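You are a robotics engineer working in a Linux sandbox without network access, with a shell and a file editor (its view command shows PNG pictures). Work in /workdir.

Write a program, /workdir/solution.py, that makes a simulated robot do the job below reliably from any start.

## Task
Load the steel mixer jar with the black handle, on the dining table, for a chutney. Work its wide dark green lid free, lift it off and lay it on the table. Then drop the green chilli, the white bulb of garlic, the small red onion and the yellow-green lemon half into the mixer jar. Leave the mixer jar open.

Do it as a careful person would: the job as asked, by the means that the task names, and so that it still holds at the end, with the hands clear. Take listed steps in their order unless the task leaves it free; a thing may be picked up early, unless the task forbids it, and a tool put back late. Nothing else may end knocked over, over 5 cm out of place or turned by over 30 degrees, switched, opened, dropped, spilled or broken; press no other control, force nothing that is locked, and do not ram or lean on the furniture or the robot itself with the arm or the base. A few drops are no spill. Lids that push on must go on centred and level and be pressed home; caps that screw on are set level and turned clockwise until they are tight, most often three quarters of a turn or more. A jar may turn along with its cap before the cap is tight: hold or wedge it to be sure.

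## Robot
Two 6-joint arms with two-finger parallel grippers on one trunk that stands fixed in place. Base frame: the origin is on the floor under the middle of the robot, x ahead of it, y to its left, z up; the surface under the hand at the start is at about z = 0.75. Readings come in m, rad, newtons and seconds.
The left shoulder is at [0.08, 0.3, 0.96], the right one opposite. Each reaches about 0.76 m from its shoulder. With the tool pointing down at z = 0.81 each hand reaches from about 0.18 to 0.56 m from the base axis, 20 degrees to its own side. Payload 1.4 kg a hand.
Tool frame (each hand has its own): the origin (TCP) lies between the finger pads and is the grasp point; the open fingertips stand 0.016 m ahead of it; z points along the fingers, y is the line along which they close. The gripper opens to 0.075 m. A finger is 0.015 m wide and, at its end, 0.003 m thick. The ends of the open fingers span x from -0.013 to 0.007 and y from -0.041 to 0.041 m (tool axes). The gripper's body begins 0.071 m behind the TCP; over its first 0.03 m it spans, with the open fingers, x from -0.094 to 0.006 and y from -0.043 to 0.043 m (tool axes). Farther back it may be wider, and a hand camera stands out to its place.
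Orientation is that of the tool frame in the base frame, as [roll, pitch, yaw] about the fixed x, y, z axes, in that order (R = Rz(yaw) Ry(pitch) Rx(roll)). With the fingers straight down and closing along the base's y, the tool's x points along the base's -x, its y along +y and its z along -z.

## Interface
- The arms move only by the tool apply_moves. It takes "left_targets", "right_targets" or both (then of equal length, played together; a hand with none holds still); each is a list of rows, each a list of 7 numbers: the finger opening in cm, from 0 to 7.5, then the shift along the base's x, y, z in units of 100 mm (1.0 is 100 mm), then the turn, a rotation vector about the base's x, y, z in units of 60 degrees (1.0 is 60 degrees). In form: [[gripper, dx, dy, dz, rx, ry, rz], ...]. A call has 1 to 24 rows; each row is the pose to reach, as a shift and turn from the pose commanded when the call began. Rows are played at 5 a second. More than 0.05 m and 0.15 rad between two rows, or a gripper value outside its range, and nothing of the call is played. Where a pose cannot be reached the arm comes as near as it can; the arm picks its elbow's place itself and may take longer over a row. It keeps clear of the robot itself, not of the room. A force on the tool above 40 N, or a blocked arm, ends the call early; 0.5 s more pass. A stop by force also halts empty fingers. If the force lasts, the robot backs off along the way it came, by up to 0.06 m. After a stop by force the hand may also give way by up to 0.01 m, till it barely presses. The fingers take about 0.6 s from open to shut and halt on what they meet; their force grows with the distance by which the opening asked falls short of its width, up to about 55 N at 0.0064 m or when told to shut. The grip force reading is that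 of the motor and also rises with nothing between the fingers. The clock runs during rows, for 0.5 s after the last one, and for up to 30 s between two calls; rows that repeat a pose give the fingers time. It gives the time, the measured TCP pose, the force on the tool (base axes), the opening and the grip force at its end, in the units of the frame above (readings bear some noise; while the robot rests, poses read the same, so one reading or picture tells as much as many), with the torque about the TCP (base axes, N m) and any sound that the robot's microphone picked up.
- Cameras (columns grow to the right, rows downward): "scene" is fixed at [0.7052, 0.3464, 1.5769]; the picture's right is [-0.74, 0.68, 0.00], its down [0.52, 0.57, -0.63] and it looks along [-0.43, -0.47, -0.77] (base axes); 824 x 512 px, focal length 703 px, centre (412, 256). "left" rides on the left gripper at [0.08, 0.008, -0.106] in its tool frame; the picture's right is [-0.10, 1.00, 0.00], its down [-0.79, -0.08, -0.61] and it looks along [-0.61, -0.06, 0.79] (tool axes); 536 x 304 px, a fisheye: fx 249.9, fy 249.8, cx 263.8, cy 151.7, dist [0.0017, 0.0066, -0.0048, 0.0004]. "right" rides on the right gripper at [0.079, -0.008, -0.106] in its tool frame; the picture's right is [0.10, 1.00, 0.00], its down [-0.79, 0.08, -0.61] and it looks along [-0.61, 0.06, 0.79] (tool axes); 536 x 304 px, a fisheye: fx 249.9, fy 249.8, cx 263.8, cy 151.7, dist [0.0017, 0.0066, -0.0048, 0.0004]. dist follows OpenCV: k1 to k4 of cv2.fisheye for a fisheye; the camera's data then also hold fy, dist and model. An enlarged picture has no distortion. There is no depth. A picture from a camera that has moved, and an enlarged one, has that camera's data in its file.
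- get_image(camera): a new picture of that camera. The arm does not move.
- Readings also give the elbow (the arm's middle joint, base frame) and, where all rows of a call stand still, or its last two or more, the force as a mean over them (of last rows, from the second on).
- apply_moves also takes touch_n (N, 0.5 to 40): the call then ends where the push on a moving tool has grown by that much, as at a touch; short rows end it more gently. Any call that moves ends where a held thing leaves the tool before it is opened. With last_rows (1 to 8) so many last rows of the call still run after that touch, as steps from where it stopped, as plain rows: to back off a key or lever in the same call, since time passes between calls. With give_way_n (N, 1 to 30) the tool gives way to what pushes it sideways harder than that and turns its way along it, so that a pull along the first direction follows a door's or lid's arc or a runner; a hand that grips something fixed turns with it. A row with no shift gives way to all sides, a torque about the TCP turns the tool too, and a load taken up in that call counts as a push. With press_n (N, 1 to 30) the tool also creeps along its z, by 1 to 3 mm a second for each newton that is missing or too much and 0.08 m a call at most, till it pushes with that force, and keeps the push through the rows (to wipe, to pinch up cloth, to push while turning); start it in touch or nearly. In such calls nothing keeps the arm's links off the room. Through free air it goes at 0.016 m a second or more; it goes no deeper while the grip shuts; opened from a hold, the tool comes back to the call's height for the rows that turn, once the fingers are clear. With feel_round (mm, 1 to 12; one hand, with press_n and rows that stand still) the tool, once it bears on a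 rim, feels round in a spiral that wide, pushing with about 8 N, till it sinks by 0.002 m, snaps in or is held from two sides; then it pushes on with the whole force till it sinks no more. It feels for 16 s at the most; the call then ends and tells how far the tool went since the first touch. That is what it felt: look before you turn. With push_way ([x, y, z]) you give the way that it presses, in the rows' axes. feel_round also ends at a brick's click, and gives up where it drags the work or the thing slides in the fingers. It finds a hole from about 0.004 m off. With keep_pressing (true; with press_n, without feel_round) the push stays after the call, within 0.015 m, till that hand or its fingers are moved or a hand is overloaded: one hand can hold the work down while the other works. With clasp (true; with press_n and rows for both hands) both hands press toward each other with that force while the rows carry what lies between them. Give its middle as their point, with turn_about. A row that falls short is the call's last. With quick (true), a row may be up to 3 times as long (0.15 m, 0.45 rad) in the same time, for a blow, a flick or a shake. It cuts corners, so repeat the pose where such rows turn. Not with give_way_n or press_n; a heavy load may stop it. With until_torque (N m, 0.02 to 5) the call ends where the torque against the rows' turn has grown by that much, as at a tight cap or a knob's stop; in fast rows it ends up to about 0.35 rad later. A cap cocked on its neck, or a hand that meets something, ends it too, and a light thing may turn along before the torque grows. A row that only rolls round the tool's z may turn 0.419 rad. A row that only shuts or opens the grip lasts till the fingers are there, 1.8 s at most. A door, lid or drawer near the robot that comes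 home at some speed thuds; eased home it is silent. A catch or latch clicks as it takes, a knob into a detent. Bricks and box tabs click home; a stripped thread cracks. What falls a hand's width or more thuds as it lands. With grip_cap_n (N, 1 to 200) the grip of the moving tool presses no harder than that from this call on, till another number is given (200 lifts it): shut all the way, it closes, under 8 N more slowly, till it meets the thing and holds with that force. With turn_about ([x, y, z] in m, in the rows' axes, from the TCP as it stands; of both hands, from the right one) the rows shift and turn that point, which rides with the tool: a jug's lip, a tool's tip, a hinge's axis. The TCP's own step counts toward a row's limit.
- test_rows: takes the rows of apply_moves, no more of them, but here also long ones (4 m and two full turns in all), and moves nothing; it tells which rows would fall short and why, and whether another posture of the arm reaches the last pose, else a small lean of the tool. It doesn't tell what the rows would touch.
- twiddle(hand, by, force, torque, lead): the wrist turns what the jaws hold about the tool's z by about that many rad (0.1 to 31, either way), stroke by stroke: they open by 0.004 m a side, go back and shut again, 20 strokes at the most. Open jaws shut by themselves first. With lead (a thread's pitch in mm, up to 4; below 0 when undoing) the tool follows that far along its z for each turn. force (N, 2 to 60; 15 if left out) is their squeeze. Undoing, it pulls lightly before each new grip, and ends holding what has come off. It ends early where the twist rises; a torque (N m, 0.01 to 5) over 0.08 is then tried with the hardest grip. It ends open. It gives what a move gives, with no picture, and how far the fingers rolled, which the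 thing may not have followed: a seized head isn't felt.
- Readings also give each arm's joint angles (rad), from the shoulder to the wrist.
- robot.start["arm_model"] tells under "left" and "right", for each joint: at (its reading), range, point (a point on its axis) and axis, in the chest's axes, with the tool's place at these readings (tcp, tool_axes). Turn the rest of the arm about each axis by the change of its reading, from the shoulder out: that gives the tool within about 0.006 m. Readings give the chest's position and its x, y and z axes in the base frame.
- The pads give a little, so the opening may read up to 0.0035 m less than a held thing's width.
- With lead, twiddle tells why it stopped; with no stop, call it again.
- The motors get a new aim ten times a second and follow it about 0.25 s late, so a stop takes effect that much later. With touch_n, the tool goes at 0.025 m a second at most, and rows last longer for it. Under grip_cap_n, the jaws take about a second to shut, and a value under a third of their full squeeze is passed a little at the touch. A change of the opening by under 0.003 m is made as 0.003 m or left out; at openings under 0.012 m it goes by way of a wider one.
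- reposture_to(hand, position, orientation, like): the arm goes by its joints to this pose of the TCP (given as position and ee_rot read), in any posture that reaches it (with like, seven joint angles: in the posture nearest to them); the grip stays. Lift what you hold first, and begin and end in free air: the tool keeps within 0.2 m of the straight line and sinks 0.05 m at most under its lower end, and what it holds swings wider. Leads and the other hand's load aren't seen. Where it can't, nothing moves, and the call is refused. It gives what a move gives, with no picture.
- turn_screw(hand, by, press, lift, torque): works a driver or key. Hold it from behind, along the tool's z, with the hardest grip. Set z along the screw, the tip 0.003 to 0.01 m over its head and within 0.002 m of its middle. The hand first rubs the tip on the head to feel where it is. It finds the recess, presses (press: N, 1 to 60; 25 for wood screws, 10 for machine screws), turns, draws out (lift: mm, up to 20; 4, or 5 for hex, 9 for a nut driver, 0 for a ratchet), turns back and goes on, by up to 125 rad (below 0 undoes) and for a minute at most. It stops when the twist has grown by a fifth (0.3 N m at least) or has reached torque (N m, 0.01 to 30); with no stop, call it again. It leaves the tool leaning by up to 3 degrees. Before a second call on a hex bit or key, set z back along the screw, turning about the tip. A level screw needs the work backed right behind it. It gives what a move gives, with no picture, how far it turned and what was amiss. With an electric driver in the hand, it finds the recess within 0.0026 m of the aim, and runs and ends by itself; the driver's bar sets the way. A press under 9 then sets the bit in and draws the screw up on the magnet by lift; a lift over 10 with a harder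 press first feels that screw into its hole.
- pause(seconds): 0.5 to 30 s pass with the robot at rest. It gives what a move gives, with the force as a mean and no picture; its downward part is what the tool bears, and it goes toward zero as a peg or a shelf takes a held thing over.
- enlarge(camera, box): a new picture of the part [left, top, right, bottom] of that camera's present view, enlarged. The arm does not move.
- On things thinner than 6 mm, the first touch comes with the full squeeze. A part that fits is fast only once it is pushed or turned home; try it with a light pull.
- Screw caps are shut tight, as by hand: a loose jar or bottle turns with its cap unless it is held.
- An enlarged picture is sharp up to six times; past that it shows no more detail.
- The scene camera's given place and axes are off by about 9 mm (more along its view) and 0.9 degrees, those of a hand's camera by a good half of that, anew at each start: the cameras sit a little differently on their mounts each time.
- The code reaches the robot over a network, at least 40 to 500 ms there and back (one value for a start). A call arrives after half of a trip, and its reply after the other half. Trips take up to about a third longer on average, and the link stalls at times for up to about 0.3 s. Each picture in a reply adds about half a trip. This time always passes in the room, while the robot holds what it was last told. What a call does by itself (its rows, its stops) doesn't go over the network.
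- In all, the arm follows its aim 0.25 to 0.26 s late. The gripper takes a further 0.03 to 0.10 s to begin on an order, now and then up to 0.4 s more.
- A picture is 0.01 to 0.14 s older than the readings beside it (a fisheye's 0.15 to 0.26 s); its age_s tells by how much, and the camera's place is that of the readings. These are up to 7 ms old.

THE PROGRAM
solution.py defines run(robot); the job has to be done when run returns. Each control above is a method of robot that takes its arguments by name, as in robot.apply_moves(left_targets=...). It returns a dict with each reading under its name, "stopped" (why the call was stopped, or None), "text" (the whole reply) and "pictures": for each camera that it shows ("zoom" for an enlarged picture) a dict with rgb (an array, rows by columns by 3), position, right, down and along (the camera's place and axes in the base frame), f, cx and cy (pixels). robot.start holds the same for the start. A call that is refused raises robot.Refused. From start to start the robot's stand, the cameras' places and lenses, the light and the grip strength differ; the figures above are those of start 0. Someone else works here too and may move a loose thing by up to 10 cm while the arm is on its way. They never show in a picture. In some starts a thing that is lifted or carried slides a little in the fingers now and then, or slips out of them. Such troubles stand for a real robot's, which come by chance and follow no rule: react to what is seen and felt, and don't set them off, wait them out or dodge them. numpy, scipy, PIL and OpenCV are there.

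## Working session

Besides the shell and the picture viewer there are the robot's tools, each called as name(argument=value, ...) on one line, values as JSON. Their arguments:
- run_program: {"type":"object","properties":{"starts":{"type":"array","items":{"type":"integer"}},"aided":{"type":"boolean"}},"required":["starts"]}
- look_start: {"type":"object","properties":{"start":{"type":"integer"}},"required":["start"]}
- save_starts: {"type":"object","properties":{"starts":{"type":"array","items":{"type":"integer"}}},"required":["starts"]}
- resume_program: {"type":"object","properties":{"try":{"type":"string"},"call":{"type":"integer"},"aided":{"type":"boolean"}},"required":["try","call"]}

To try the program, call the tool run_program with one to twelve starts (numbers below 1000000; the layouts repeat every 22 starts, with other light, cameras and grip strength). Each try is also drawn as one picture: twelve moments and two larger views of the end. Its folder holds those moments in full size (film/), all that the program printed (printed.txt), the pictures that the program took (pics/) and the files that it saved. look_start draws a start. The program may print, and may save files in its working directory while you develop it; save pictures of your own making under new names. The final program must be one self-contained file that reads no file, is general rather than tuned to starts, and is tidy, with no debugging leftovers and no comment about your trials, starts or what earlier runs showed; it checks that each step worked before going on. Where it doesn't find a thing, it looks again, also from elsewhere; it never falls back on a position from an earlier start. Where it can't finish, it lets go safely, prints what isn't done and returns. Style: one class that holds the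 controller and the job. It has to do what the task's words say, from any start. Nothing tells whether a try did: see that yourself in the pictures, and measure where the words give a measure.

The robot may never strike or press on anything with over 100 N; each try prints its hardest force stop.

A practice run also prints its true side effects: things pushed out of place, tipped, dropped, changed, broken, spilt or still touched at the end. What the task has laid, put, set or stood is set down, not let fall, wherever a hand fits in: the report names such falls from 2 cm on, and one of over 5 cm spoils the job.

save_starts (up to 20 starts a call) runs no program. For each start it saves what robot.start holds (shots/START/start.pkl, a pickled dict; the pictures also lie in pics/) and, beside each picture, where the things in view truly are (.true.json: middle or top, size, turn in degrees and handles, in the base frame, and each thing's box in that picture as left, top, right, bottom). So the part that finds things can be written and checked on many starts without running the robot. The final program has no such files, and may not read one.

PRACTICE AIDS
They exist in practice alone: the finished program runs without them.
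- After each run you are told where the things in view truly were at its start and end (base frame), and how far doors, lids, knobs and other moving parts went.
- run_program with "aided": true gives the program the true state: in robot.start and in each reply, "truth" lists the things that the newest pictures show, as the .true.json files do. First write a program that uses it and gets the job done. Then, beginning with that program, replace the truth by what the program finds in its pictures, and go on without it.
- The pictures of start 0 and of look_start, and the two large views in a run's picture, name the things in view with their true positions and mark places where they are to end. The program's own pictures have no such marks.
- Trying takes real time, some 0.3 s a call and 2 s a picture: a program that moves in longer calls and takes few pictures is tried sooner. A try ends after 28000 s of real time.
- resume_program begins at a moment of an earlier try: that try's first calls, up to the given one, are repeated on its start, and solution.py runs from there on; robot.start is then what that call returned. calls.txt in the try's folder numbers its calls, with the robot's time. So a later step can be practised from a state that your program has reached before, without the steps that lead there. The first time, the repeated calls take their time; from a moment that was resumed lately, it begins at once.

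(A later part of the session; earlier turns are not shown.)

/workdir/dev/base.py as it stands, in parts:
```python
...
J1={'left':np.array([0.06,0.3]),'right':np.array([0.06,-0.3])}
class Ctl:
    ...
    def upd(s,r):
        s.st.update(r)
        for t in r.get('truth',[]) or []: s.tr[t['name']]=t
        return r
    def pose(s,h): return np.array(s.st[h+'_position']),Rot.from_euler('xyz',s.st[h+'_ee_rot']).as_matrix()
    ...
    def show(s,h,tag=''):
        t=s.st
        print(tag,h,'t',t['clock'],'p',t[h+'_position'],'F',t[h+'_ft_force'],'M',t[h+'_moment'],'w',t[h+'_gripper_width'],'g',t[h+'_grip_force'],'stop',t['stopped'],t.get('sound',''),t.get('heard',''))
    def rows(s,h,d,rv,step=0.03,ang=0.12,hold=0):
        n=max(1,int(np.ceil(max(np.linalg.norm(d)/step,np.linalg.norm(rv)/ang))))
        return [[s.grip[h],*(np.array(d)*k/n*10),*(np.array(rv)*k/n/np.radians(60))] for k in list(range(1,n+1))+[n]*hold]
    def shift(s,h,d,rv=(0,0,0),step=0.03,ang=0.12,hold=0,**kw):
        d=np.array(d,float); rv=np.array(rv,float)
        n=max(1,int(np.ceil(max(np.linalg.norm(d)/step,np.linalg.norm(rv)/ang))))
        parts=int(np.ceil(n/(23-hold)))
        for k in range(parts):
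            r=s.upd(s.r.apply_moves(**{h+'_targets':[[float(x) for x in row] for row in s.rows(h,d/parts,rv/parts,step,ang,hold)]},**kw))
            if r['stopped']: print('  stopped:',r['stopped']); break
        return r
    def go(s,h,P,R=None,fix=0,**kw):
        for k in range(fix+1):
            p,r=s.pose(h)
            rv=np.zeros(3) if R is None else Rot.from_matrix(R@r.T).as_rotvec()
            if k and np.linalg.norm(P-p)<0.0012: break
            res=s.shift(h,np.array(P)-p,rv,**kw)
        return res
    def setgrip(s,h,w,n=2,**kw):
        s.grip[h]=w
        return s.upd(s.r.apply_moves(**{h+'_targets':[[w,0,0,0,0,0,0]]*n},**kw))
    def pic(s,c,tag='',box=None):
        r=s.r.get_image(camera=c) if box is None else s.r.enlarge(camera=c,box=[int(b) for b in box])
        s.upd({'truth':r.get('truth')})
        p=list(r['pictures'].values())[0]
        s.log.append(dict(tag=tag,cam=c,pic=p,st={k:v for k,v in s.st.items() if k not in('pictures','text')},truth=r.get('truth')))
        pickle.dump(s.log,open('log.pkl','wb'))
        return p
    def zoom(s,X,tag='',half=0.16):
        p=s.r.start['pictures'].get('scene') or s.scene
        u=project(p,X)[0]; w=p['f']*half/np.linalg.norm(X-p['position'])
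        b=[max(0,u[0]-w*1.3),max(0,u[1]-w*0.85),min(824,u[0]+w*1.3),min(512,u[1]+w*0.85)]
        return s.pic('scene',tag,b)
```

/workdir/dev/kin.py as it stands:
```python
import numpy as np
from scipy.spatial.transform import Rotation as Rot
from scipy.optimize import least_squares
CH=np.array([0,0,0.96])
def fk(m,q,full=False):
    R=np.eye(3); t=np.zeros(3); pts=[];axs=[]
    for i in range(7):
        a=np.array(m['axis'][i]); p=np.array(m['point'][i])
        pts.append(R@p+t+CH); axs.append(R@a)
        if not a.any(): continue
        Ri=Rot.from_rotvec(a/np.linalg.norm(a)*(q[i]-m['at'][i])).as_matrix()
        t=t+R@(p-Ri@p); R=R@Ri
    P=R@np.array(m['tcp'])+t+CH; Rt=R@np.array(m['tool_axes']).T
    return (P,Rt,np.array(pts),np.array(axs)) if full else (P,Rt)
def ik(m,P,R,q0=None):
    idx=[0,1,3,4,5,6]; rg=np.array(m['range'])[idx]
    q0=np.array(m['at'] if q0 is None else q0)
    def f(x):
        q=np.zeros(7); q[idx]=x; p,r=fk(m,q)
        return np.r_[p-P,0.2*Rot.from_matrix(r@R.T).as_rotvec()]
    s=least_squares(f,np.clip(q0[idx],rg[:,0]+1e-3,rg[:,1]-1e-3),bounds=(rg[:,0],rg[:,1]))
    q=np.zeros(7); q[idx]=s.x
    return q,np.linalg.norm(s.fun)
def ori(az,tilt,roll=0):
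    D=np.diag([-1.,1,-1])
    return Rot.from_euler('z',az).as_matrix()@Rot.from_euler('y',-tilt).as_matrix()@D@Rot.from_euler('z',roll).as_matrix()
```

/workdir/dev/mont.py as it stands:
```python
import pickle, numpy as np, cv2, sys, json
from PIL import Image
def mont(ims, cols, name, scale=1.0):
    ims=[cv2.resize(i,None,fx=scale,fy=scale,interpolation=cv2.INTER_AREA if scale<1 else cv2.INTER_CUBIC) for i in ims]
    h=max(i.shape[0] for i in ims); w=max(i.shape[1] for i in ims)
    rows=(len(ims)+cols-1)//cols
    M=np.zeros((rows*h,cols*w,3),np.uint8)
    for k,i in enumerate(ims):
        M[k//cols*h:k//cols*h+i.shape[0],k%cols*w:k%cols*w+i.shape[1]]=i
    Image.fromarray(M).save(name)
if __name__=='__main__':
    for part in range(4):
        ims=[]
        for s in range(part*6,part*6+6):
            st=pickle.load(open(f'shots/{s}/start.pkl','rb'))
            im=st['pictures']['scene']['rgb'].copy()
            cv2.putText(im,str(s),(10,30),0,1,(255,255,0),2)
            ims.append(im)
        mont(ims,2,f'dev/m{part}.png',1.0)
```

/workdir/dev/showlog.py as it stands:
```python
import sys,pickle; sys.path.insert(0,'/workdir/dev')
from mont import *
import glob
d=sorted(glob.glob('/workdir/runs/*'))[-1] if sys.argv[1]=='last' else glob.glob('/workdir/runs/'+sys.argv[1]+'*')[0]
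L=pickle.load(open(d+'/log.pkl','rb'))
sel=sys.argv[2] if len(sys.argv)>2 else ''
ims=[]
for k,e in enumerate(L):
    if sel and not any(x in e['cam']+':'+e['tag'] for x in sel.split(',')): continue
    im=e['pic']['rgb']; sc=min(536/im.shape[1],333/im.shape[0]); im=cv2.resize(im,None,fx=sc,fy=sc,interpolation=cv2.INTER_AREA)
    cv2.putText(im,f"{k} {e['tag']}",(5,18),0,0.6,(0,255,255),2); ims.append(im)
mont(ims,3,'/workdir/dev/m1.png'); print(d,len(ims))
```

View /workdir/dev/m1.png

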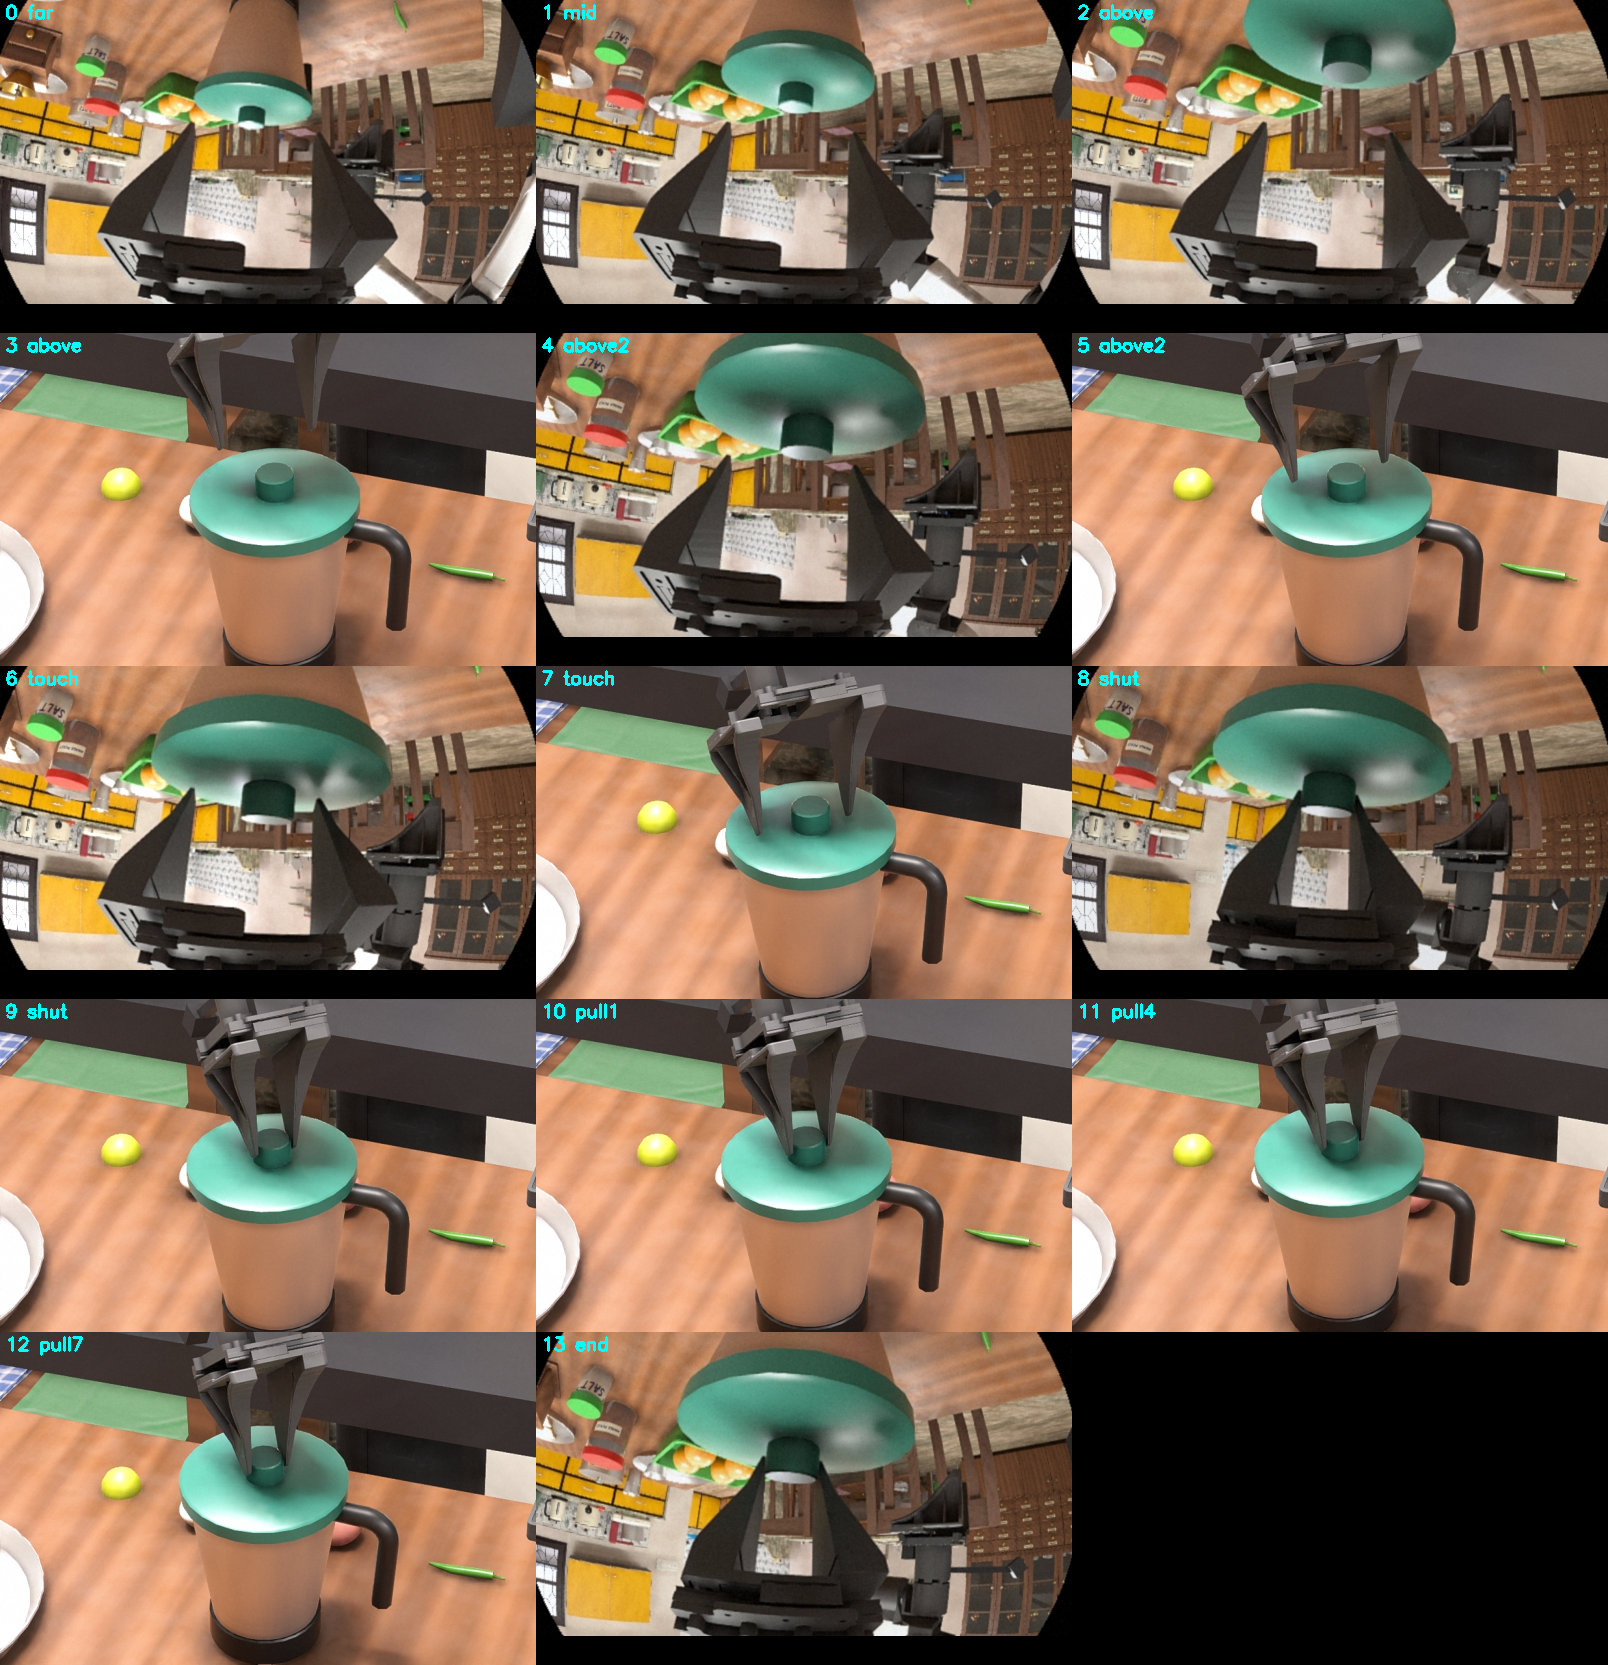

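```bash
cd /workdir; cat > solution.py <<'E'
import sys; sys.path.insert(0,'/workdir/dev')
from base import *
def run(robot):
    c=Ctl(robot); h='left'
    K=np.array(c.tr['mixer jar lid']['centre']); K[2]=0.94
    H=np.array([K[0],K[1]+0.111,0.85])
    az=np.radians(-45); R=ori(az,np.radians(45))
    print(ik(robot.start['arm_model'][h],H,R))
    u=np.array([np.cos(az),np.sin(az),0])
    c.go(h,H-0.12*u+[0,0,0.03],R,fix=1); c.show(h); c.pic(h,'far')
    c.go(h,H-0.06*u+[0,0,0.0],R,fix=1); c.show(h); c.pic(h,'mid')
    c.setgrip(h,5)
    c.go(h,H,R,fix=1); c.show(h); c.pic(h,'at'); c.zoom(K-[0,0,0.06],'at')
    c.setgrip(h,0); c.show(h,'shut'); c.pic(h,'shut'); c.zoom(K-[0,0,0.06],'shut')
    h='right'
    az=c.az(h,K); R=ori(az,np.radians(45))
    p,_=c.pose(h)
    c.go(h,p+[0,0,0.11])
    u=np.array([np.cos(az),np.sin(az),0])
    c.go(h,K-0.07*u+[0,0,0.06],R)
    c.go(h,K+[0,0,0.03]+0.004*u,R,fix=1); c.show(h)
    r=c.shift(h,[0,0,-0.04],step=0.004,touch_n=4); c.show(h,'touch')
    c.shift(h,[0,0,0.002]); c.show(h)
    c.setgrip(h,0); c.show(h,'shut'); c.pic(h,'shut'); c.zoom(K-[0,0,0.06],'shut')
    for i in range(10):
        r=c.upd(robot.apply_moves(left_targets=c.rows('left',[0,0,-0.008],[0,0,0],step=0.004,hold=2),right_targets=c.rows('right',[0,0,0.012],[0,0,0],step=0.0061,hold=2)))
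        c.show('right',f'pull{i}');c.show('left',f'     ')
        print([l for l in r['text'].split('\n') if not l.startswith(('left_','right_','chest','clock'))])
        c.zoom(K-[0,0,0.06],f'pull{i}')
    c.pic(h,'end')
E
```

```text
(no output)
```

run_program(starts=[29], aided=true)

```text
start 29: the program ran to its end; ended at 42 s after 44 calls; force stops 0; side effects: mixer jar/cap is still touched; mixer jar is still touched; picture: runs/005_start29/film.png
truly, at the start (base frame, m): mixer jar middle [0.47, 0.047, 0.834], turned 90.0 degrees; green chilli middle [0.31, 0.141, 0.755], turned -90.0 degrees; garlic middle [0.31, -0.12, 0.769], turned -90.0 degrees; onion middle [0.29, 0.01, 0.773], turned -90.0 degrees; lemon half middle [0.28, -0.22, 0.76], turned -90.0 degrees; steel plate middle [0.53, -0.34, 0.762], turned 102.0 degrees; steel bowl middle [0.58, -0.39, 0.773], turned 157.0 degrees; mixer jar lid middle [0.47, 0.02, 0.93], turned 90.0 degrees; steel tumbler middle [0.75, -0.45, 0.8], turned -90.0 degrees; jar lid middle [0.79, -0.16, 0.811], turned -99.0 degrees; plastic jar middle [0.79, -0.16, 0.783], turned -99.0 degrees
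truly, at the end (base frame, m): mixer jar middle [0.503, 0.014, 0.837], turned 85.0 degrees; green chilli middle [0.31, 0.141, 0.755], turned -90.0 degrees; garlic middle [0.31, -0.12, 0.769], turned -90.0 degrees; onion middle [0.29, 0.01, 0.773], turned -90.0 degrees; lemon half middle [0.28, -0.22, 0.76], turned -90.0 degrees; mixer jar lid middle [0.482, 0.018, 1.054], turned 90.0 degrees; orange middle [0.86, 0.105, 0.789], turned 180.0 degrees; orange middle [0.86, 0.215, 0.789], turned -100.0 degrees; jar lid middle [0.79, -0.16, 0.811], turned -99.0 degrees; plastic jar middle [0.79, -0.16, 0.783], turned -99.0 degrees; fruit basket middle [0.9, 0.16, 0.78], turned -90.0 degrees; orange middle [0.94, 0.105, 0.789], turned -140.0 degrees; plastic jar middle [0.9, -0.1, 0.808], turned -78.0 degrees; jar lid middle [0.9, -0.1, 0.861], turned -78.0 degrees; steel plate middle [0.53, -0.34, 0.762], turned 102.0 degrees
eft t 30.8 p [0.4738, 0.1116, 0.8431] F [-1.9, 0.7, 7.2] M [-0.32, 0.26, -0.16] w 0.0179 g 57.8 stop None  pop
["left joints allow a turn about the tool's z of: [1.745, -2.443]", "right joints allow a turn about the tool's z of: [2.094, -2.094]", 'heard: pop']
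pull4 right t 32.6 p [0.4787, 0.0229, 0.9971] F [5.7, 3.6, -0.3] M [-0.05, -0.03, -0.01] w 0.0308 g 57.8 stop None  pop
      left t 32.6 p [0.4784, 0.1099, 0.842] F [-3.6, 1.3, 9.9] M [-0.2, 0.37, -0.17] w 0.0179 g 58.0 stop None  pop
["left joints allow a turn about the tool's z of: [1.745, -2.443]", "right joints allow a turn about the tool's z of: [2.094, -2.094]"]
pull5 right t 34.3 p [0.4783, 0.0231, 1.0107] F [0.5, -0.3, -2.9] M [0.02, -0.07, 0.01] w 0.0308 g 58.2 stop None  pop
      left t 34.3 p [0.4823, 0.1082, 0.8404] F [-3.6, 2.6, 12.0] M [-0.32, 0.54, -0.29] w 0.0179 g 57.4 stop None  pop
["left joints allow a turn about the tool's z of: [1.745, -2.443]", "right joints allow a turn about the tool's z of: [2.094, -2.094]"]
pull6 right t 36.1 p [0.479, 0.0237, 1.0303] F [-0.3, -1.3, -2.7] M [0.01, -0.12, -0.03] w 0.0308 g 58.2 stop None  pop
      left t 36.1 p [0.4858, 0.1051, 0.8385] F [-3.6, 2.0, 13.2] M [-0.38, 0.54, -0.3] w 0.0179 g 58.0 stop None  pop
["left joints allow a turn about the tool's z of: [1.745, -2.443]", "right joints allow a turn about the tool's z of: [2.094, -2.094]"]
pull7 right t 37.9 p [0.4773, 0.0233, 1.0458] F [-2.6, -2.3, -2.6] M [0.06, -0.09, 0.0] w 0.0308 g 58.1 stop None  pop
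      left t 37.9 p [0.49, 0.1027, 0.8372] F [-3.8, 2.6, 14.3] M [-0.48, 0.63, -0.31] w 0.0179 g 57.5 stop None  pop
["left joints allow a turn about the tool's z of: [1.745, -2.443]", "right joints allow a turn about the tool's z of: [2.094, -2.094]"]
pull8 right t 39.7 p [0.4764, 0.0224, 1.0617] F [-4.7, -4.4, -3.7] M [0.0, -0.1, 0.0] w 0.0308 g 57.7 stop None  pop
      left t 39.7 p [0.4939, 0.0998, 0.8358] F [-4.6, 3.8, 14.2] M [-0.56, 0.62, -0.32] w 0.0179 g 57.8 stop None  pop
["left joints allow a turn about the tool's z of: [1.745, -2.443]", "right joints allow a turn about the tool's z of: [2.094, -2.094]"]
pull9 right t 41.5 p [0.4774, 0.023, 1.0744] F [-3.2, -2.8, -2.3] M [-0.01, -0.03, 0.01] w 0.0308 g 57.5 stop None  pop
      left t 41.5 p [0.4977, 0.0963, 0.8337] F [-4.7, 3.1, 15.7] M [-0.76, 0.76, -0.44] w 0.0179 g 58.5 stop None  pop
["left joints allow a turn about the tool's z of: [1.745, -2.443]", "right joints allow a turn about the tool's z of: [2.094, -2.094]"]
```

```bash
cd /workdir; python3 dev/showlog.py last; d=$(ls -d runs/* | tail -1); cut -c1-170 $d/printed.txt | head -24; cat $d/calls.txt | tr '\n' ';'
```

```text
/workdir/runs/005_start29 19
(array([ 0.2998,  0.3679,  0.    ,  2.0907, -0.0413,  1.2344, -0.3572]), np.float64(4.74391455830325e-13))
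 left t 3.5 p [0.3842, 0.2159, 0.8796] F [3.3, -0.4, 0.1] M [0.06, 0.06, 0.04] w 0.0749 g 0.1 stop None  
 left t 6.0 p [0.4284, 0.1726, 0.8502] F [-3.6, 1.5, 0.4] M [-0.02, 0.0, -0.01] w 0.0749 g 0.1 stop None  
 left t 9.6 p [0.4698, 0.1299, 0.8498] F [-3.0, 2.1, 1.4] M [-0.02, -0.03, -0.04] w 0.0502 g 0.0 stop None  
shut left t 11.4 p [0.4715, 0.1271, 0.8526] F [-1.7, 1.0, 0.8] M [-0.17, -0.11, -0.17] w 0.0179 g 57.9 stop None  
 right t 18.4 p [0.4762, 0.0245, 0.9724] F [-6.4, -4.4, -2.3] M [0.11, -0.01, -0.01] w 0.0749 g 0.2 stop None  
  stopped: stopped in row 8 (right hand): the force on the tool changed by as much as was asked; the commanded pose now lies on the row's line, as far along as the tool g
touch right t 20.8 p [0.4784, 0.026, 0.9515] F [-4.6, -3.1, -2.3] M [0.1, -0.09, 0.01] w 0.0749 g 0.0 stop stopped in row 8 (right hand): the force on the tool changed by
 right t 21.7 p [0.4771, 0.025, 0.9516] F [-6.3, -4.6, -4.0] M [0.12, -0.03, -0.03] w 0.0749 g 0.1 stop None  
shut right t 23.4 p [0.4783, 0.0229, 0.952] F [-1.4, -1.9, 0.4] M [0.16, 0.02, 0.07] w 0.0312 g 58.2 stop None  
pull0 right t 25.4 p [0.4765, 0.0204, 0.9529] F [-3.0, -3.2, -4.5] M [0.15, -0.2, -0.03] w 0.0312 g 58.5 stop None  
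      left t 25.4 p [0.4697, 0.1232, 0.851] F [-0.2, 1.2, 3.9] M [-0.17, -0.06, 0.0] w 0.0179 g 57.4 stop None  
["left joints allow a turn about the tool's z of: [1.745, -2.443]", "right joints allow a turn about the tool's z of: [2.094, -2.094]"]
pull1 right t 27.1 p [0.4749, 0.0158, 0.9538] F [-4.1, -4.6, -8.0] M [0.13, -0.39, -0.16] w 0.0312 g 57.6 stop None  
      left t 27.1 p [0.468, 0.1182, 0.8482] F [-2.3, 0.6, 5.1] M [-0.18, 0.14, 0.03] w 0.0179 g 57.9 stop None  
["left joints allow a turn about the tool's z of: [1.745, -2.443]", "right joints allow a turn about the tool's z of: [2.094, -2.094]"]
pull2 right t 29.0 p [0.4742, 0.0124, 0.9565] F [1.5, 1.0, -8.2] M [0.06, -0.3, -0.29] w 0.0308 g 57.8 stop None  
      left t 29.0 p [0.4694, 0.112, 0.8465] F [-2.2, 0.3, 5.4] M [-0.42, 0.16, -0.04] w 0.0179 g 58.2 stop None  
["left joints allow a turn about the tool's z of: [1.745, -2.443]", "right joints allow a turn about the tool's z of: [2.094, -2.094]"]
pull3 right t 30.8 p [0.479, 0.0196, 0.9828] F [2.3, 1.1, -1.4] M [-0.06, -0.09, -0.08] w 0.0308 g 58.0 stop None  pop
      left t 30.8 p [0.4738, 0.1116, 0.8431] F [-1.9, 0.7, 7.2] M [-0.32, 0.26, -0.16] w 0.0179 g 57.8 stop None  pop
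["left joints allow a turn about the tool's z of: [1.745, -2.443]", "right joints allow a turn about the tool's z of: [2.094, -2.094]", 'heard: pop']
pull4 right t 32.6 p [0.4787, 0.0229, 0.9971] F [5.7, 3.6, -0.3] M [-0.05, -0.03, -0.01] w 0.0308 g 57.8 stop None  pop
      left t 32.6 p [0.4784, 0.1099, 0.842] F [-3.6, 1.3, 9.9] M [-0.2, 0.37, -0.17] w 0.0179 g 58.0 stop None  pop
1 2.6 s apply_moves;2 3.5 s apply_moves;3 3.7 s get_image;4 5.1 s apply_moves;5 6.0 s apply_moves;6 6.2 s get_image;7 7.6 s apply_moves;8 8.7 s apply_moves;9 9.6 s apply_moves;10 9.8 s get_image;11 10.0 s enlarge;12 11.4 s apply_moves;13 11.6 s get_image;14 11.9 s enlarge;15 13.5 s apply_moves;16 16.2 s apply_moves;17 17.5 s apply_moves;18 18.4 s apply_moves;19 20.8 s apply_moves;20 21.7 s apply_moves;21 23.4 s apply_moves;22 23.5 s get_image;23 23.8 s enlarge;24 25.4 s apply_moves;25 25.6 s enlarge;26 27.1 s apply_moves;27 27.3 s enlarge;28 29.0 s apply_moves;29 29.2 s enlarge;30 30.8 s apply_moves;31 31.0 s enlarge;32 32.6 s apply_moves;33 32.7 s enlarge;34 34.3 s apply_moves;35 34.5 s enlarge;36 36.1 s apply_moves;37 36.3 s enlarge;38 37.9 s apply_moves;39 38.1 s enlarge;40 39.7 s apply_moves;41 39.9 s enlarge;42 41.5 s apply_moves;43 41.7 s enlarge;44 42.0 s get_image;
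```

View /workdir/dev/m1.png

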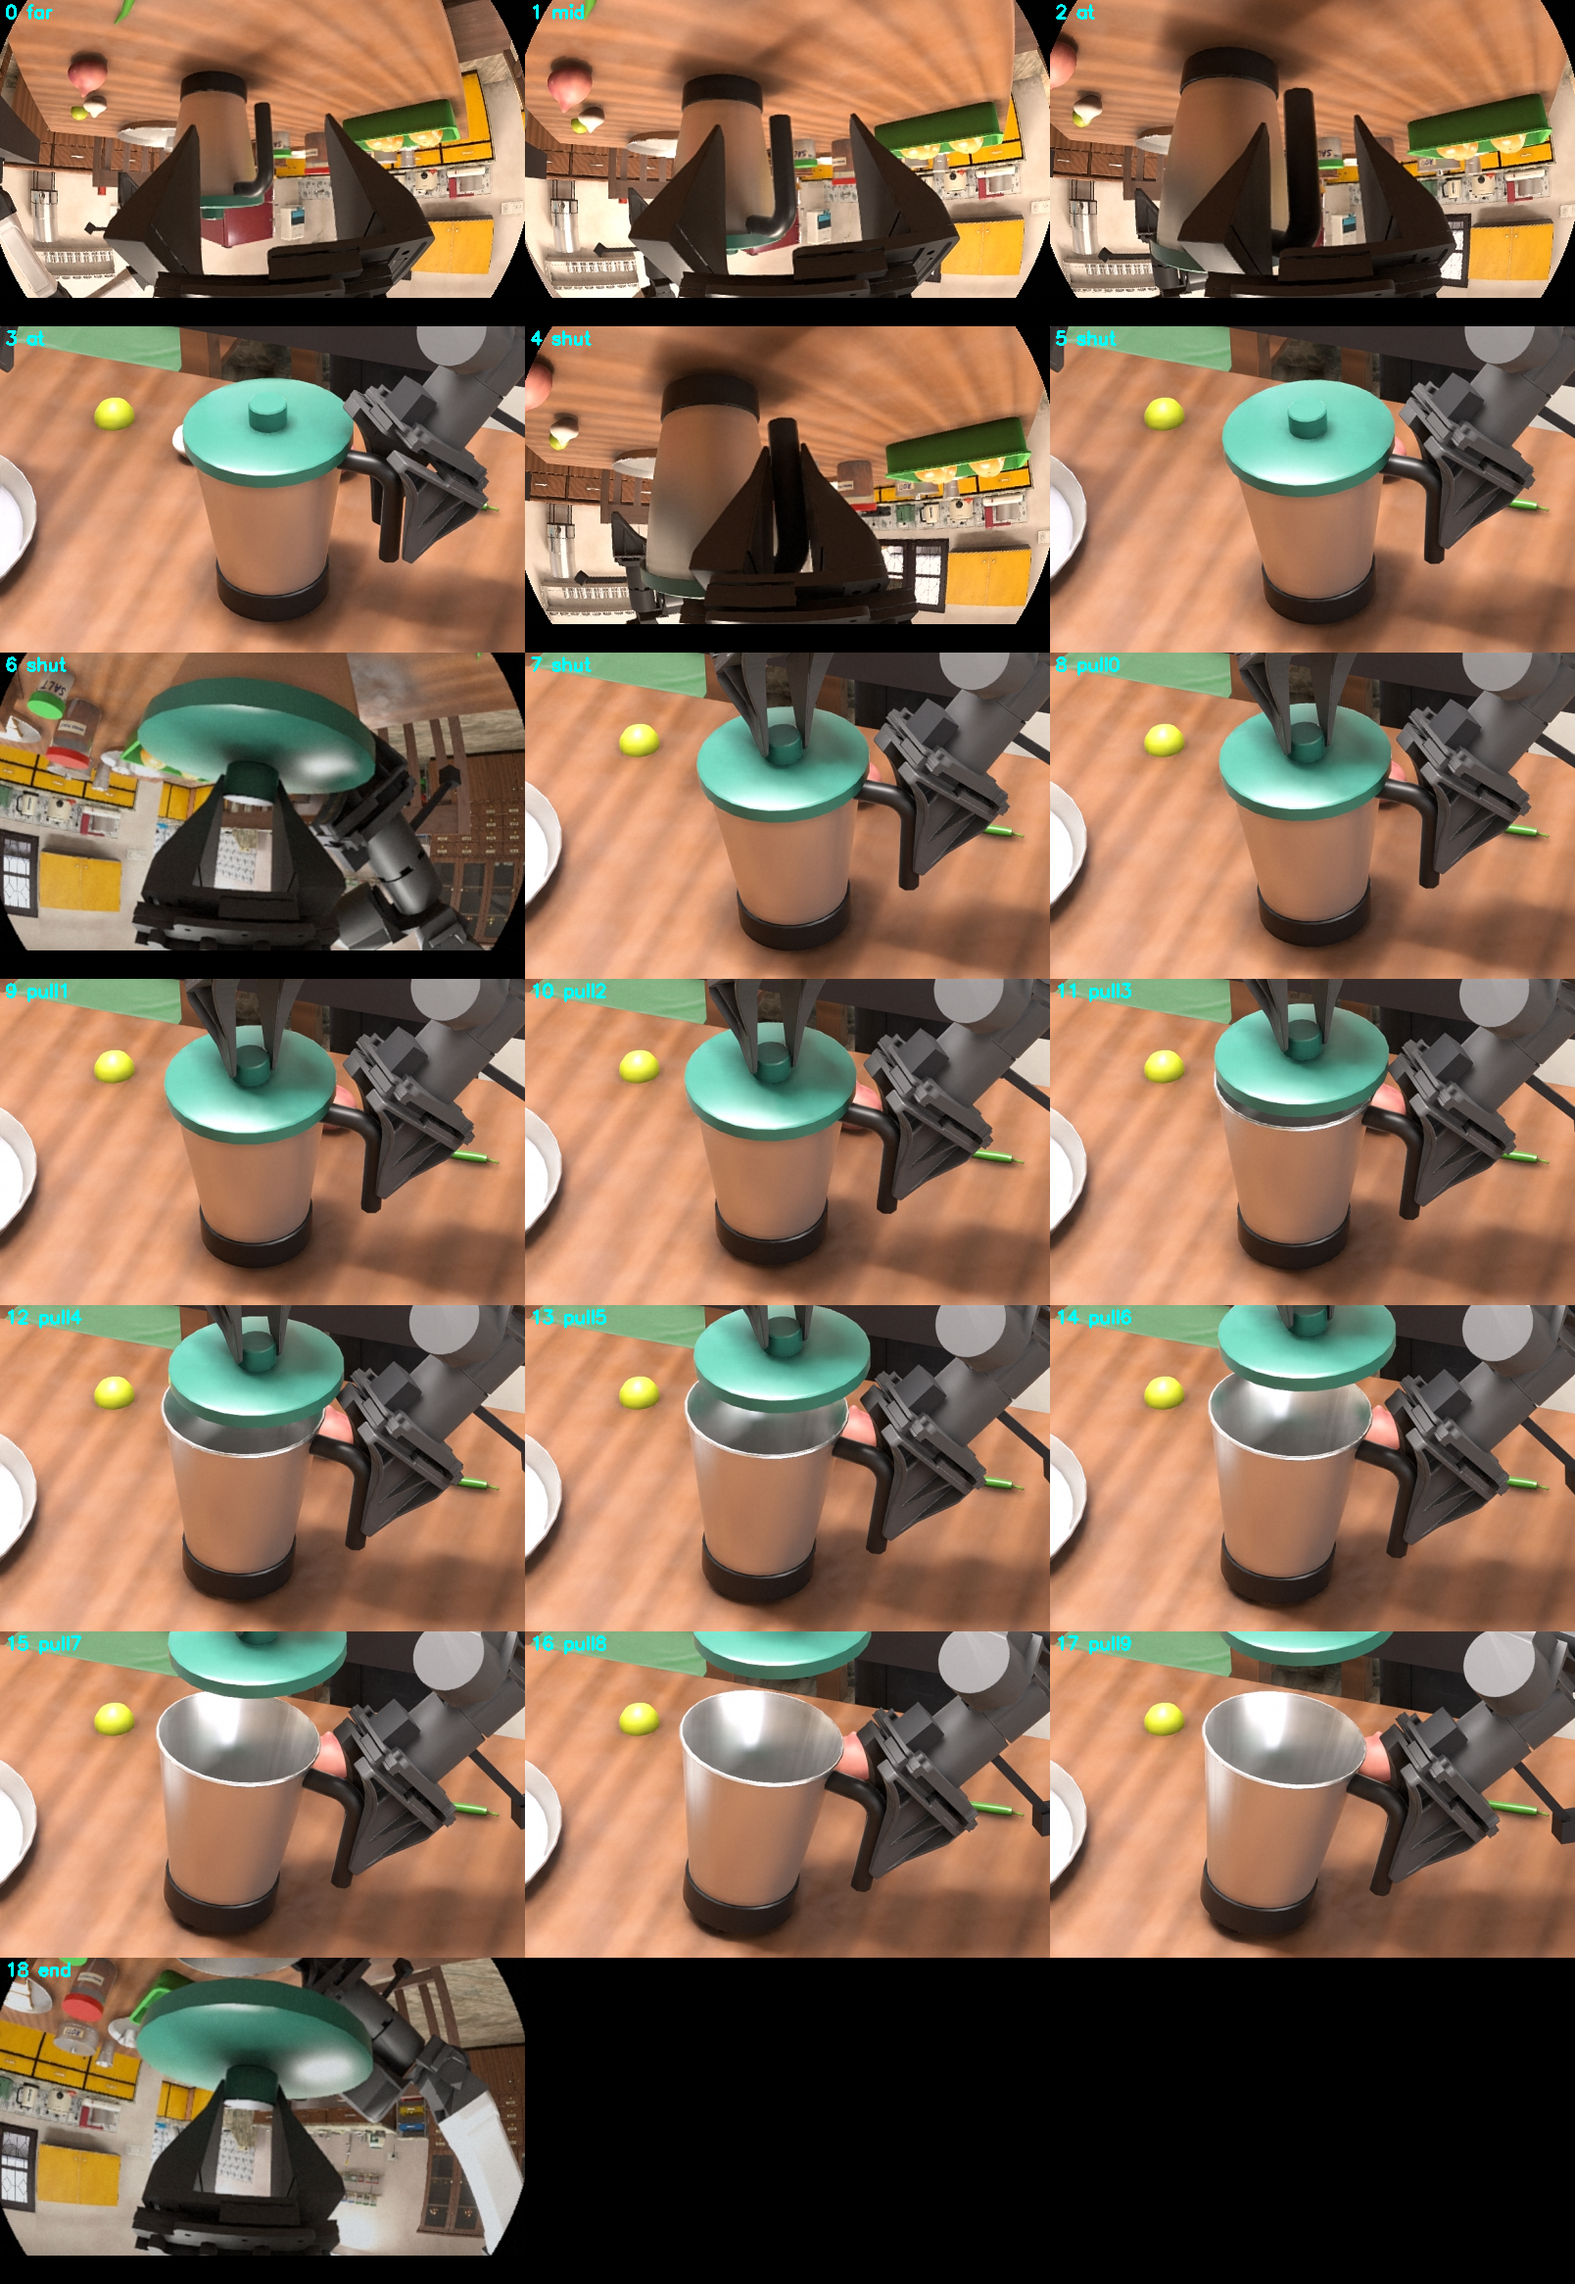

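```bash
cd /workdir; cat > solution.py <<'E'
import sys; sys.path.insert(0,'/workdir/dev')
from base import *
rad=np.radians
def U(az): return np.array([np.cos(az),np.sin(az),0])
def run(robot):
    c=Ctl(robot)
    home={h:c.pose(h) for h in J1}
    c.go('right',[0.28,-0.15,0.96],ori(0.35,0)); c.pic('right','sv1')
    c.go('right',[0.42,-0.17,0.99],ori(0.2,rad(20))); c.pic('right','sv2')
    c.go('right',[0.36,-0.25,0.99],ori(0.2,rad(20)))
    c.go('left',[0.28,0.17,0.96],ori(-0.35,0)); c.pic('left','sv1')
    h='left'
    K=np.array(c.tr['mixer jar lid']['centre']); K[2]=0.94
    yaw=rad(c.tr['mixer jar']['yaw'])
    H=K+0.111*U(yaw); H[2]=0.845
    az=yaw-rad(150); R=ori(az,rad(52)); u=U(az)
    c.go(h,H-0.12*u+[0,0,0.04],R,fix=1); c.pic(h,'h_far')
    K2=np.array(c.tr['mixer jar lid']['centre']); K2[2]=0.94
    if np.linalg.norm(K2-K)>0.002: print('JAR MOVED',K2-K)
    K=K2; yaw=rad(c.tr['mixer jar']['yaw']); H=K+0.111*U(yaw); H[2]=0.845
    c.go(h,H-0.05*u,R,fix=1); c.pic(h,'h_mid')
    c.go(h,H,R,fix=1); c.pic(h,'h_at')
    c.setgrip(h,0); c.show(h,'shut'); c.zoom(K-[0,0,0.06],'shut')
    h='right'
    K=np.array(c.tr['mixer jar lid']['centre']); K[2]=0.94
    az=c.az(h,K); R=ori(az,rad(45)); u=U(az)
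    c.go(h,K-0.07*u+[0,0,0.06],R); c.pic(h,'k_far')
    c.go(h,K+[0,0,0.04]+0.002*u,R,fix=1); c.pic(h,'k_above')
    r=c.shift(h,[0,0,-0.05],step=0.004,touch_n=4); c.show(h,'touch'); c.pic(h,'k_touch')
    c.setgrip(h,0); c.show(h,'shut'); c.pic(h,'k_shut')
    p0={h:c.pose(h) for h in J1}; off=np.zeros(3); offr=np.zeros(3); rec=[dict(c.st,pictures=None,off=off.copy(),offr=offr.copy())]
    for i in range(20):
        e=p0['left'][0]-c.pose('left')[0]
        dl=np.array([0,0,-0.004])+np.clip(0.7*e,-0.01,0.01)*[1,1,1]*(1)
        dr=np.array([0,0,0.008])
        r=c.upd(robot.apply_moves(left_targets=c.rows('left',dl,[0,0,0],step=1,hold=1),right_targets=c.rows('right',dr,[0,0,0],step=1,hold=1)))
        off+=dl; offr+=dr; rec.append(dict(c.st,pictures=None,off=off.copy(),offr=offr.copy()))
        if r.get('heard') or r['stopped'] or c.pose('right')[0][2]>p0['right'][0][2]+0.03: break
    pickle.dump(rec,open('rec.pkl','wb'))
    print('POP',i,r.get('heard'),r['stopped'],'F before',rec[-2]['right_mean force' if 'right_mean force' in rec[-2] else 'right_ft_force'],'left off',off,'drift',np.array(rec[-2]['left_position'])-p0['left'][0],np.array(rec[-2]['right_position'])-p0['right'][0])
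    c.zoom(K-[0,0,0.06],'pop')
    c.shift('left',-off); c.go(h,K+[0,0,0.08],R); c.pic(h,'k_off')
    S=K+[0.15,-0.12,0]; S[2]=0.85; R2=ori(c.az(h,S),rad(45))
    c.go(h,[S[0],S[1],1.02],R2); c.go(h,S,R2); c.pic(h,'lid_low')
    r=c.shift(h,[0,0,-0.08],step=0.005,touch_n=4); c.show(h,'lid touch'); c.pic(h,'lid_touch')
    c.setgrip(h,6); c.shift(h,[0,0,0.06]); c.pic(h,'lid_down'); c.go(h,[0.45,-0.2,0.95],R2); c.go(h,*home[h])
    c.setgrip('left',6); c.shift('left',-0.1*U(yaw-rad(150))+[0,0,0.03]); c.pic('left','released'); c.go('left',*home['left'])
    c.pic('scene','open')
    for n,h,zt in (('green chilli','left',0.0),('garlic','right',0.008),('onion','left',0.012),('lemon half','right',0.0)):
        X=np.array(c.tr[n]['centre']); az=c.az(h,X)
        def orient():
            if n!='green chilli': return ori(az,rad(10))
            a=(rad(c.tr[n]['yaw'])-az+np.pi/2)%np.pi-np.pi/2+az
            return ori(a,0)
        c.grip[h]=7.5
        c.go(h,[X[0],X[1],0.89],orient()); c.pic(h,n+'_hi')
        X2=np.array(c.tr[n]['centre'])
        if np.linalg.norm(X2-X)>0.002: print(n,'MOVED',X2-X)
        X=X2; R=orient()
        c.go(h,[X[0],X[1],0.83],R,fix=1); c.pic(h,n+'_lo')
        X2=np.array(c.tr[n]['centre'])
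        if np.linalg.norm(X2-X)>0.002: print(n,'MOVED later',X2-X); X=X2; c.go(h,[X[0],X[1],0.83],R,fix=1)
        if n=='green chilli': c.grip[h]=4
        c.go(h,[X[0],X[1],0.79],R,fix=1)
        c.shift(h,[0,0,-0.05],step=0.004,touch_n=3); c.show(h,n+' touch'); c.pic(h,n+'_at')
        c.shift(h,[0,0,0.002+zt])
        c.setgrip(h,0,n=3,grip_cap_n=15); c.show(h,n+' shut')
        c.shift(h,[0,0,0.06]); c.show(h,n+' up'); c.pic(h,n+'_held')
        Jc=np.array(c.tr['mixer jar']['centre'])-0.027*U(rad(c.tr['mixer jar']['yaw']))
        azj=c.az(h,Jc); Rj=ori(azj,rad(40))
        P=Jc-0.15*U(azj); P[2]=1.0
        c.go(h,[X[0],X[1],0.96],ori(az,rad(20)))
        c.go(h,P,Rj); c.pic(h,n+'_j1')
        c.go(h,[Jc[0],Jc[1],0.98],Rj,fix=1); c.pic(h,n+'_j2')
        c.go(h,[Jc[0],Jc[1],0.925],Rj); c.show(h,n+' in')
        c.setgrip(h,min(7.5,c.st[h+'_gripper_width']*100+2),n=3); c.go(h,[Jc[0],Jc[1],1.0],Rj); c.pic(h,n+'_j3')
        c.go(h,P,Rj); c.go(h,home[h][0]+[0,0,0.05],home[h][1])
    c.pic('scene','end')
E
```

```text
(no output)
```

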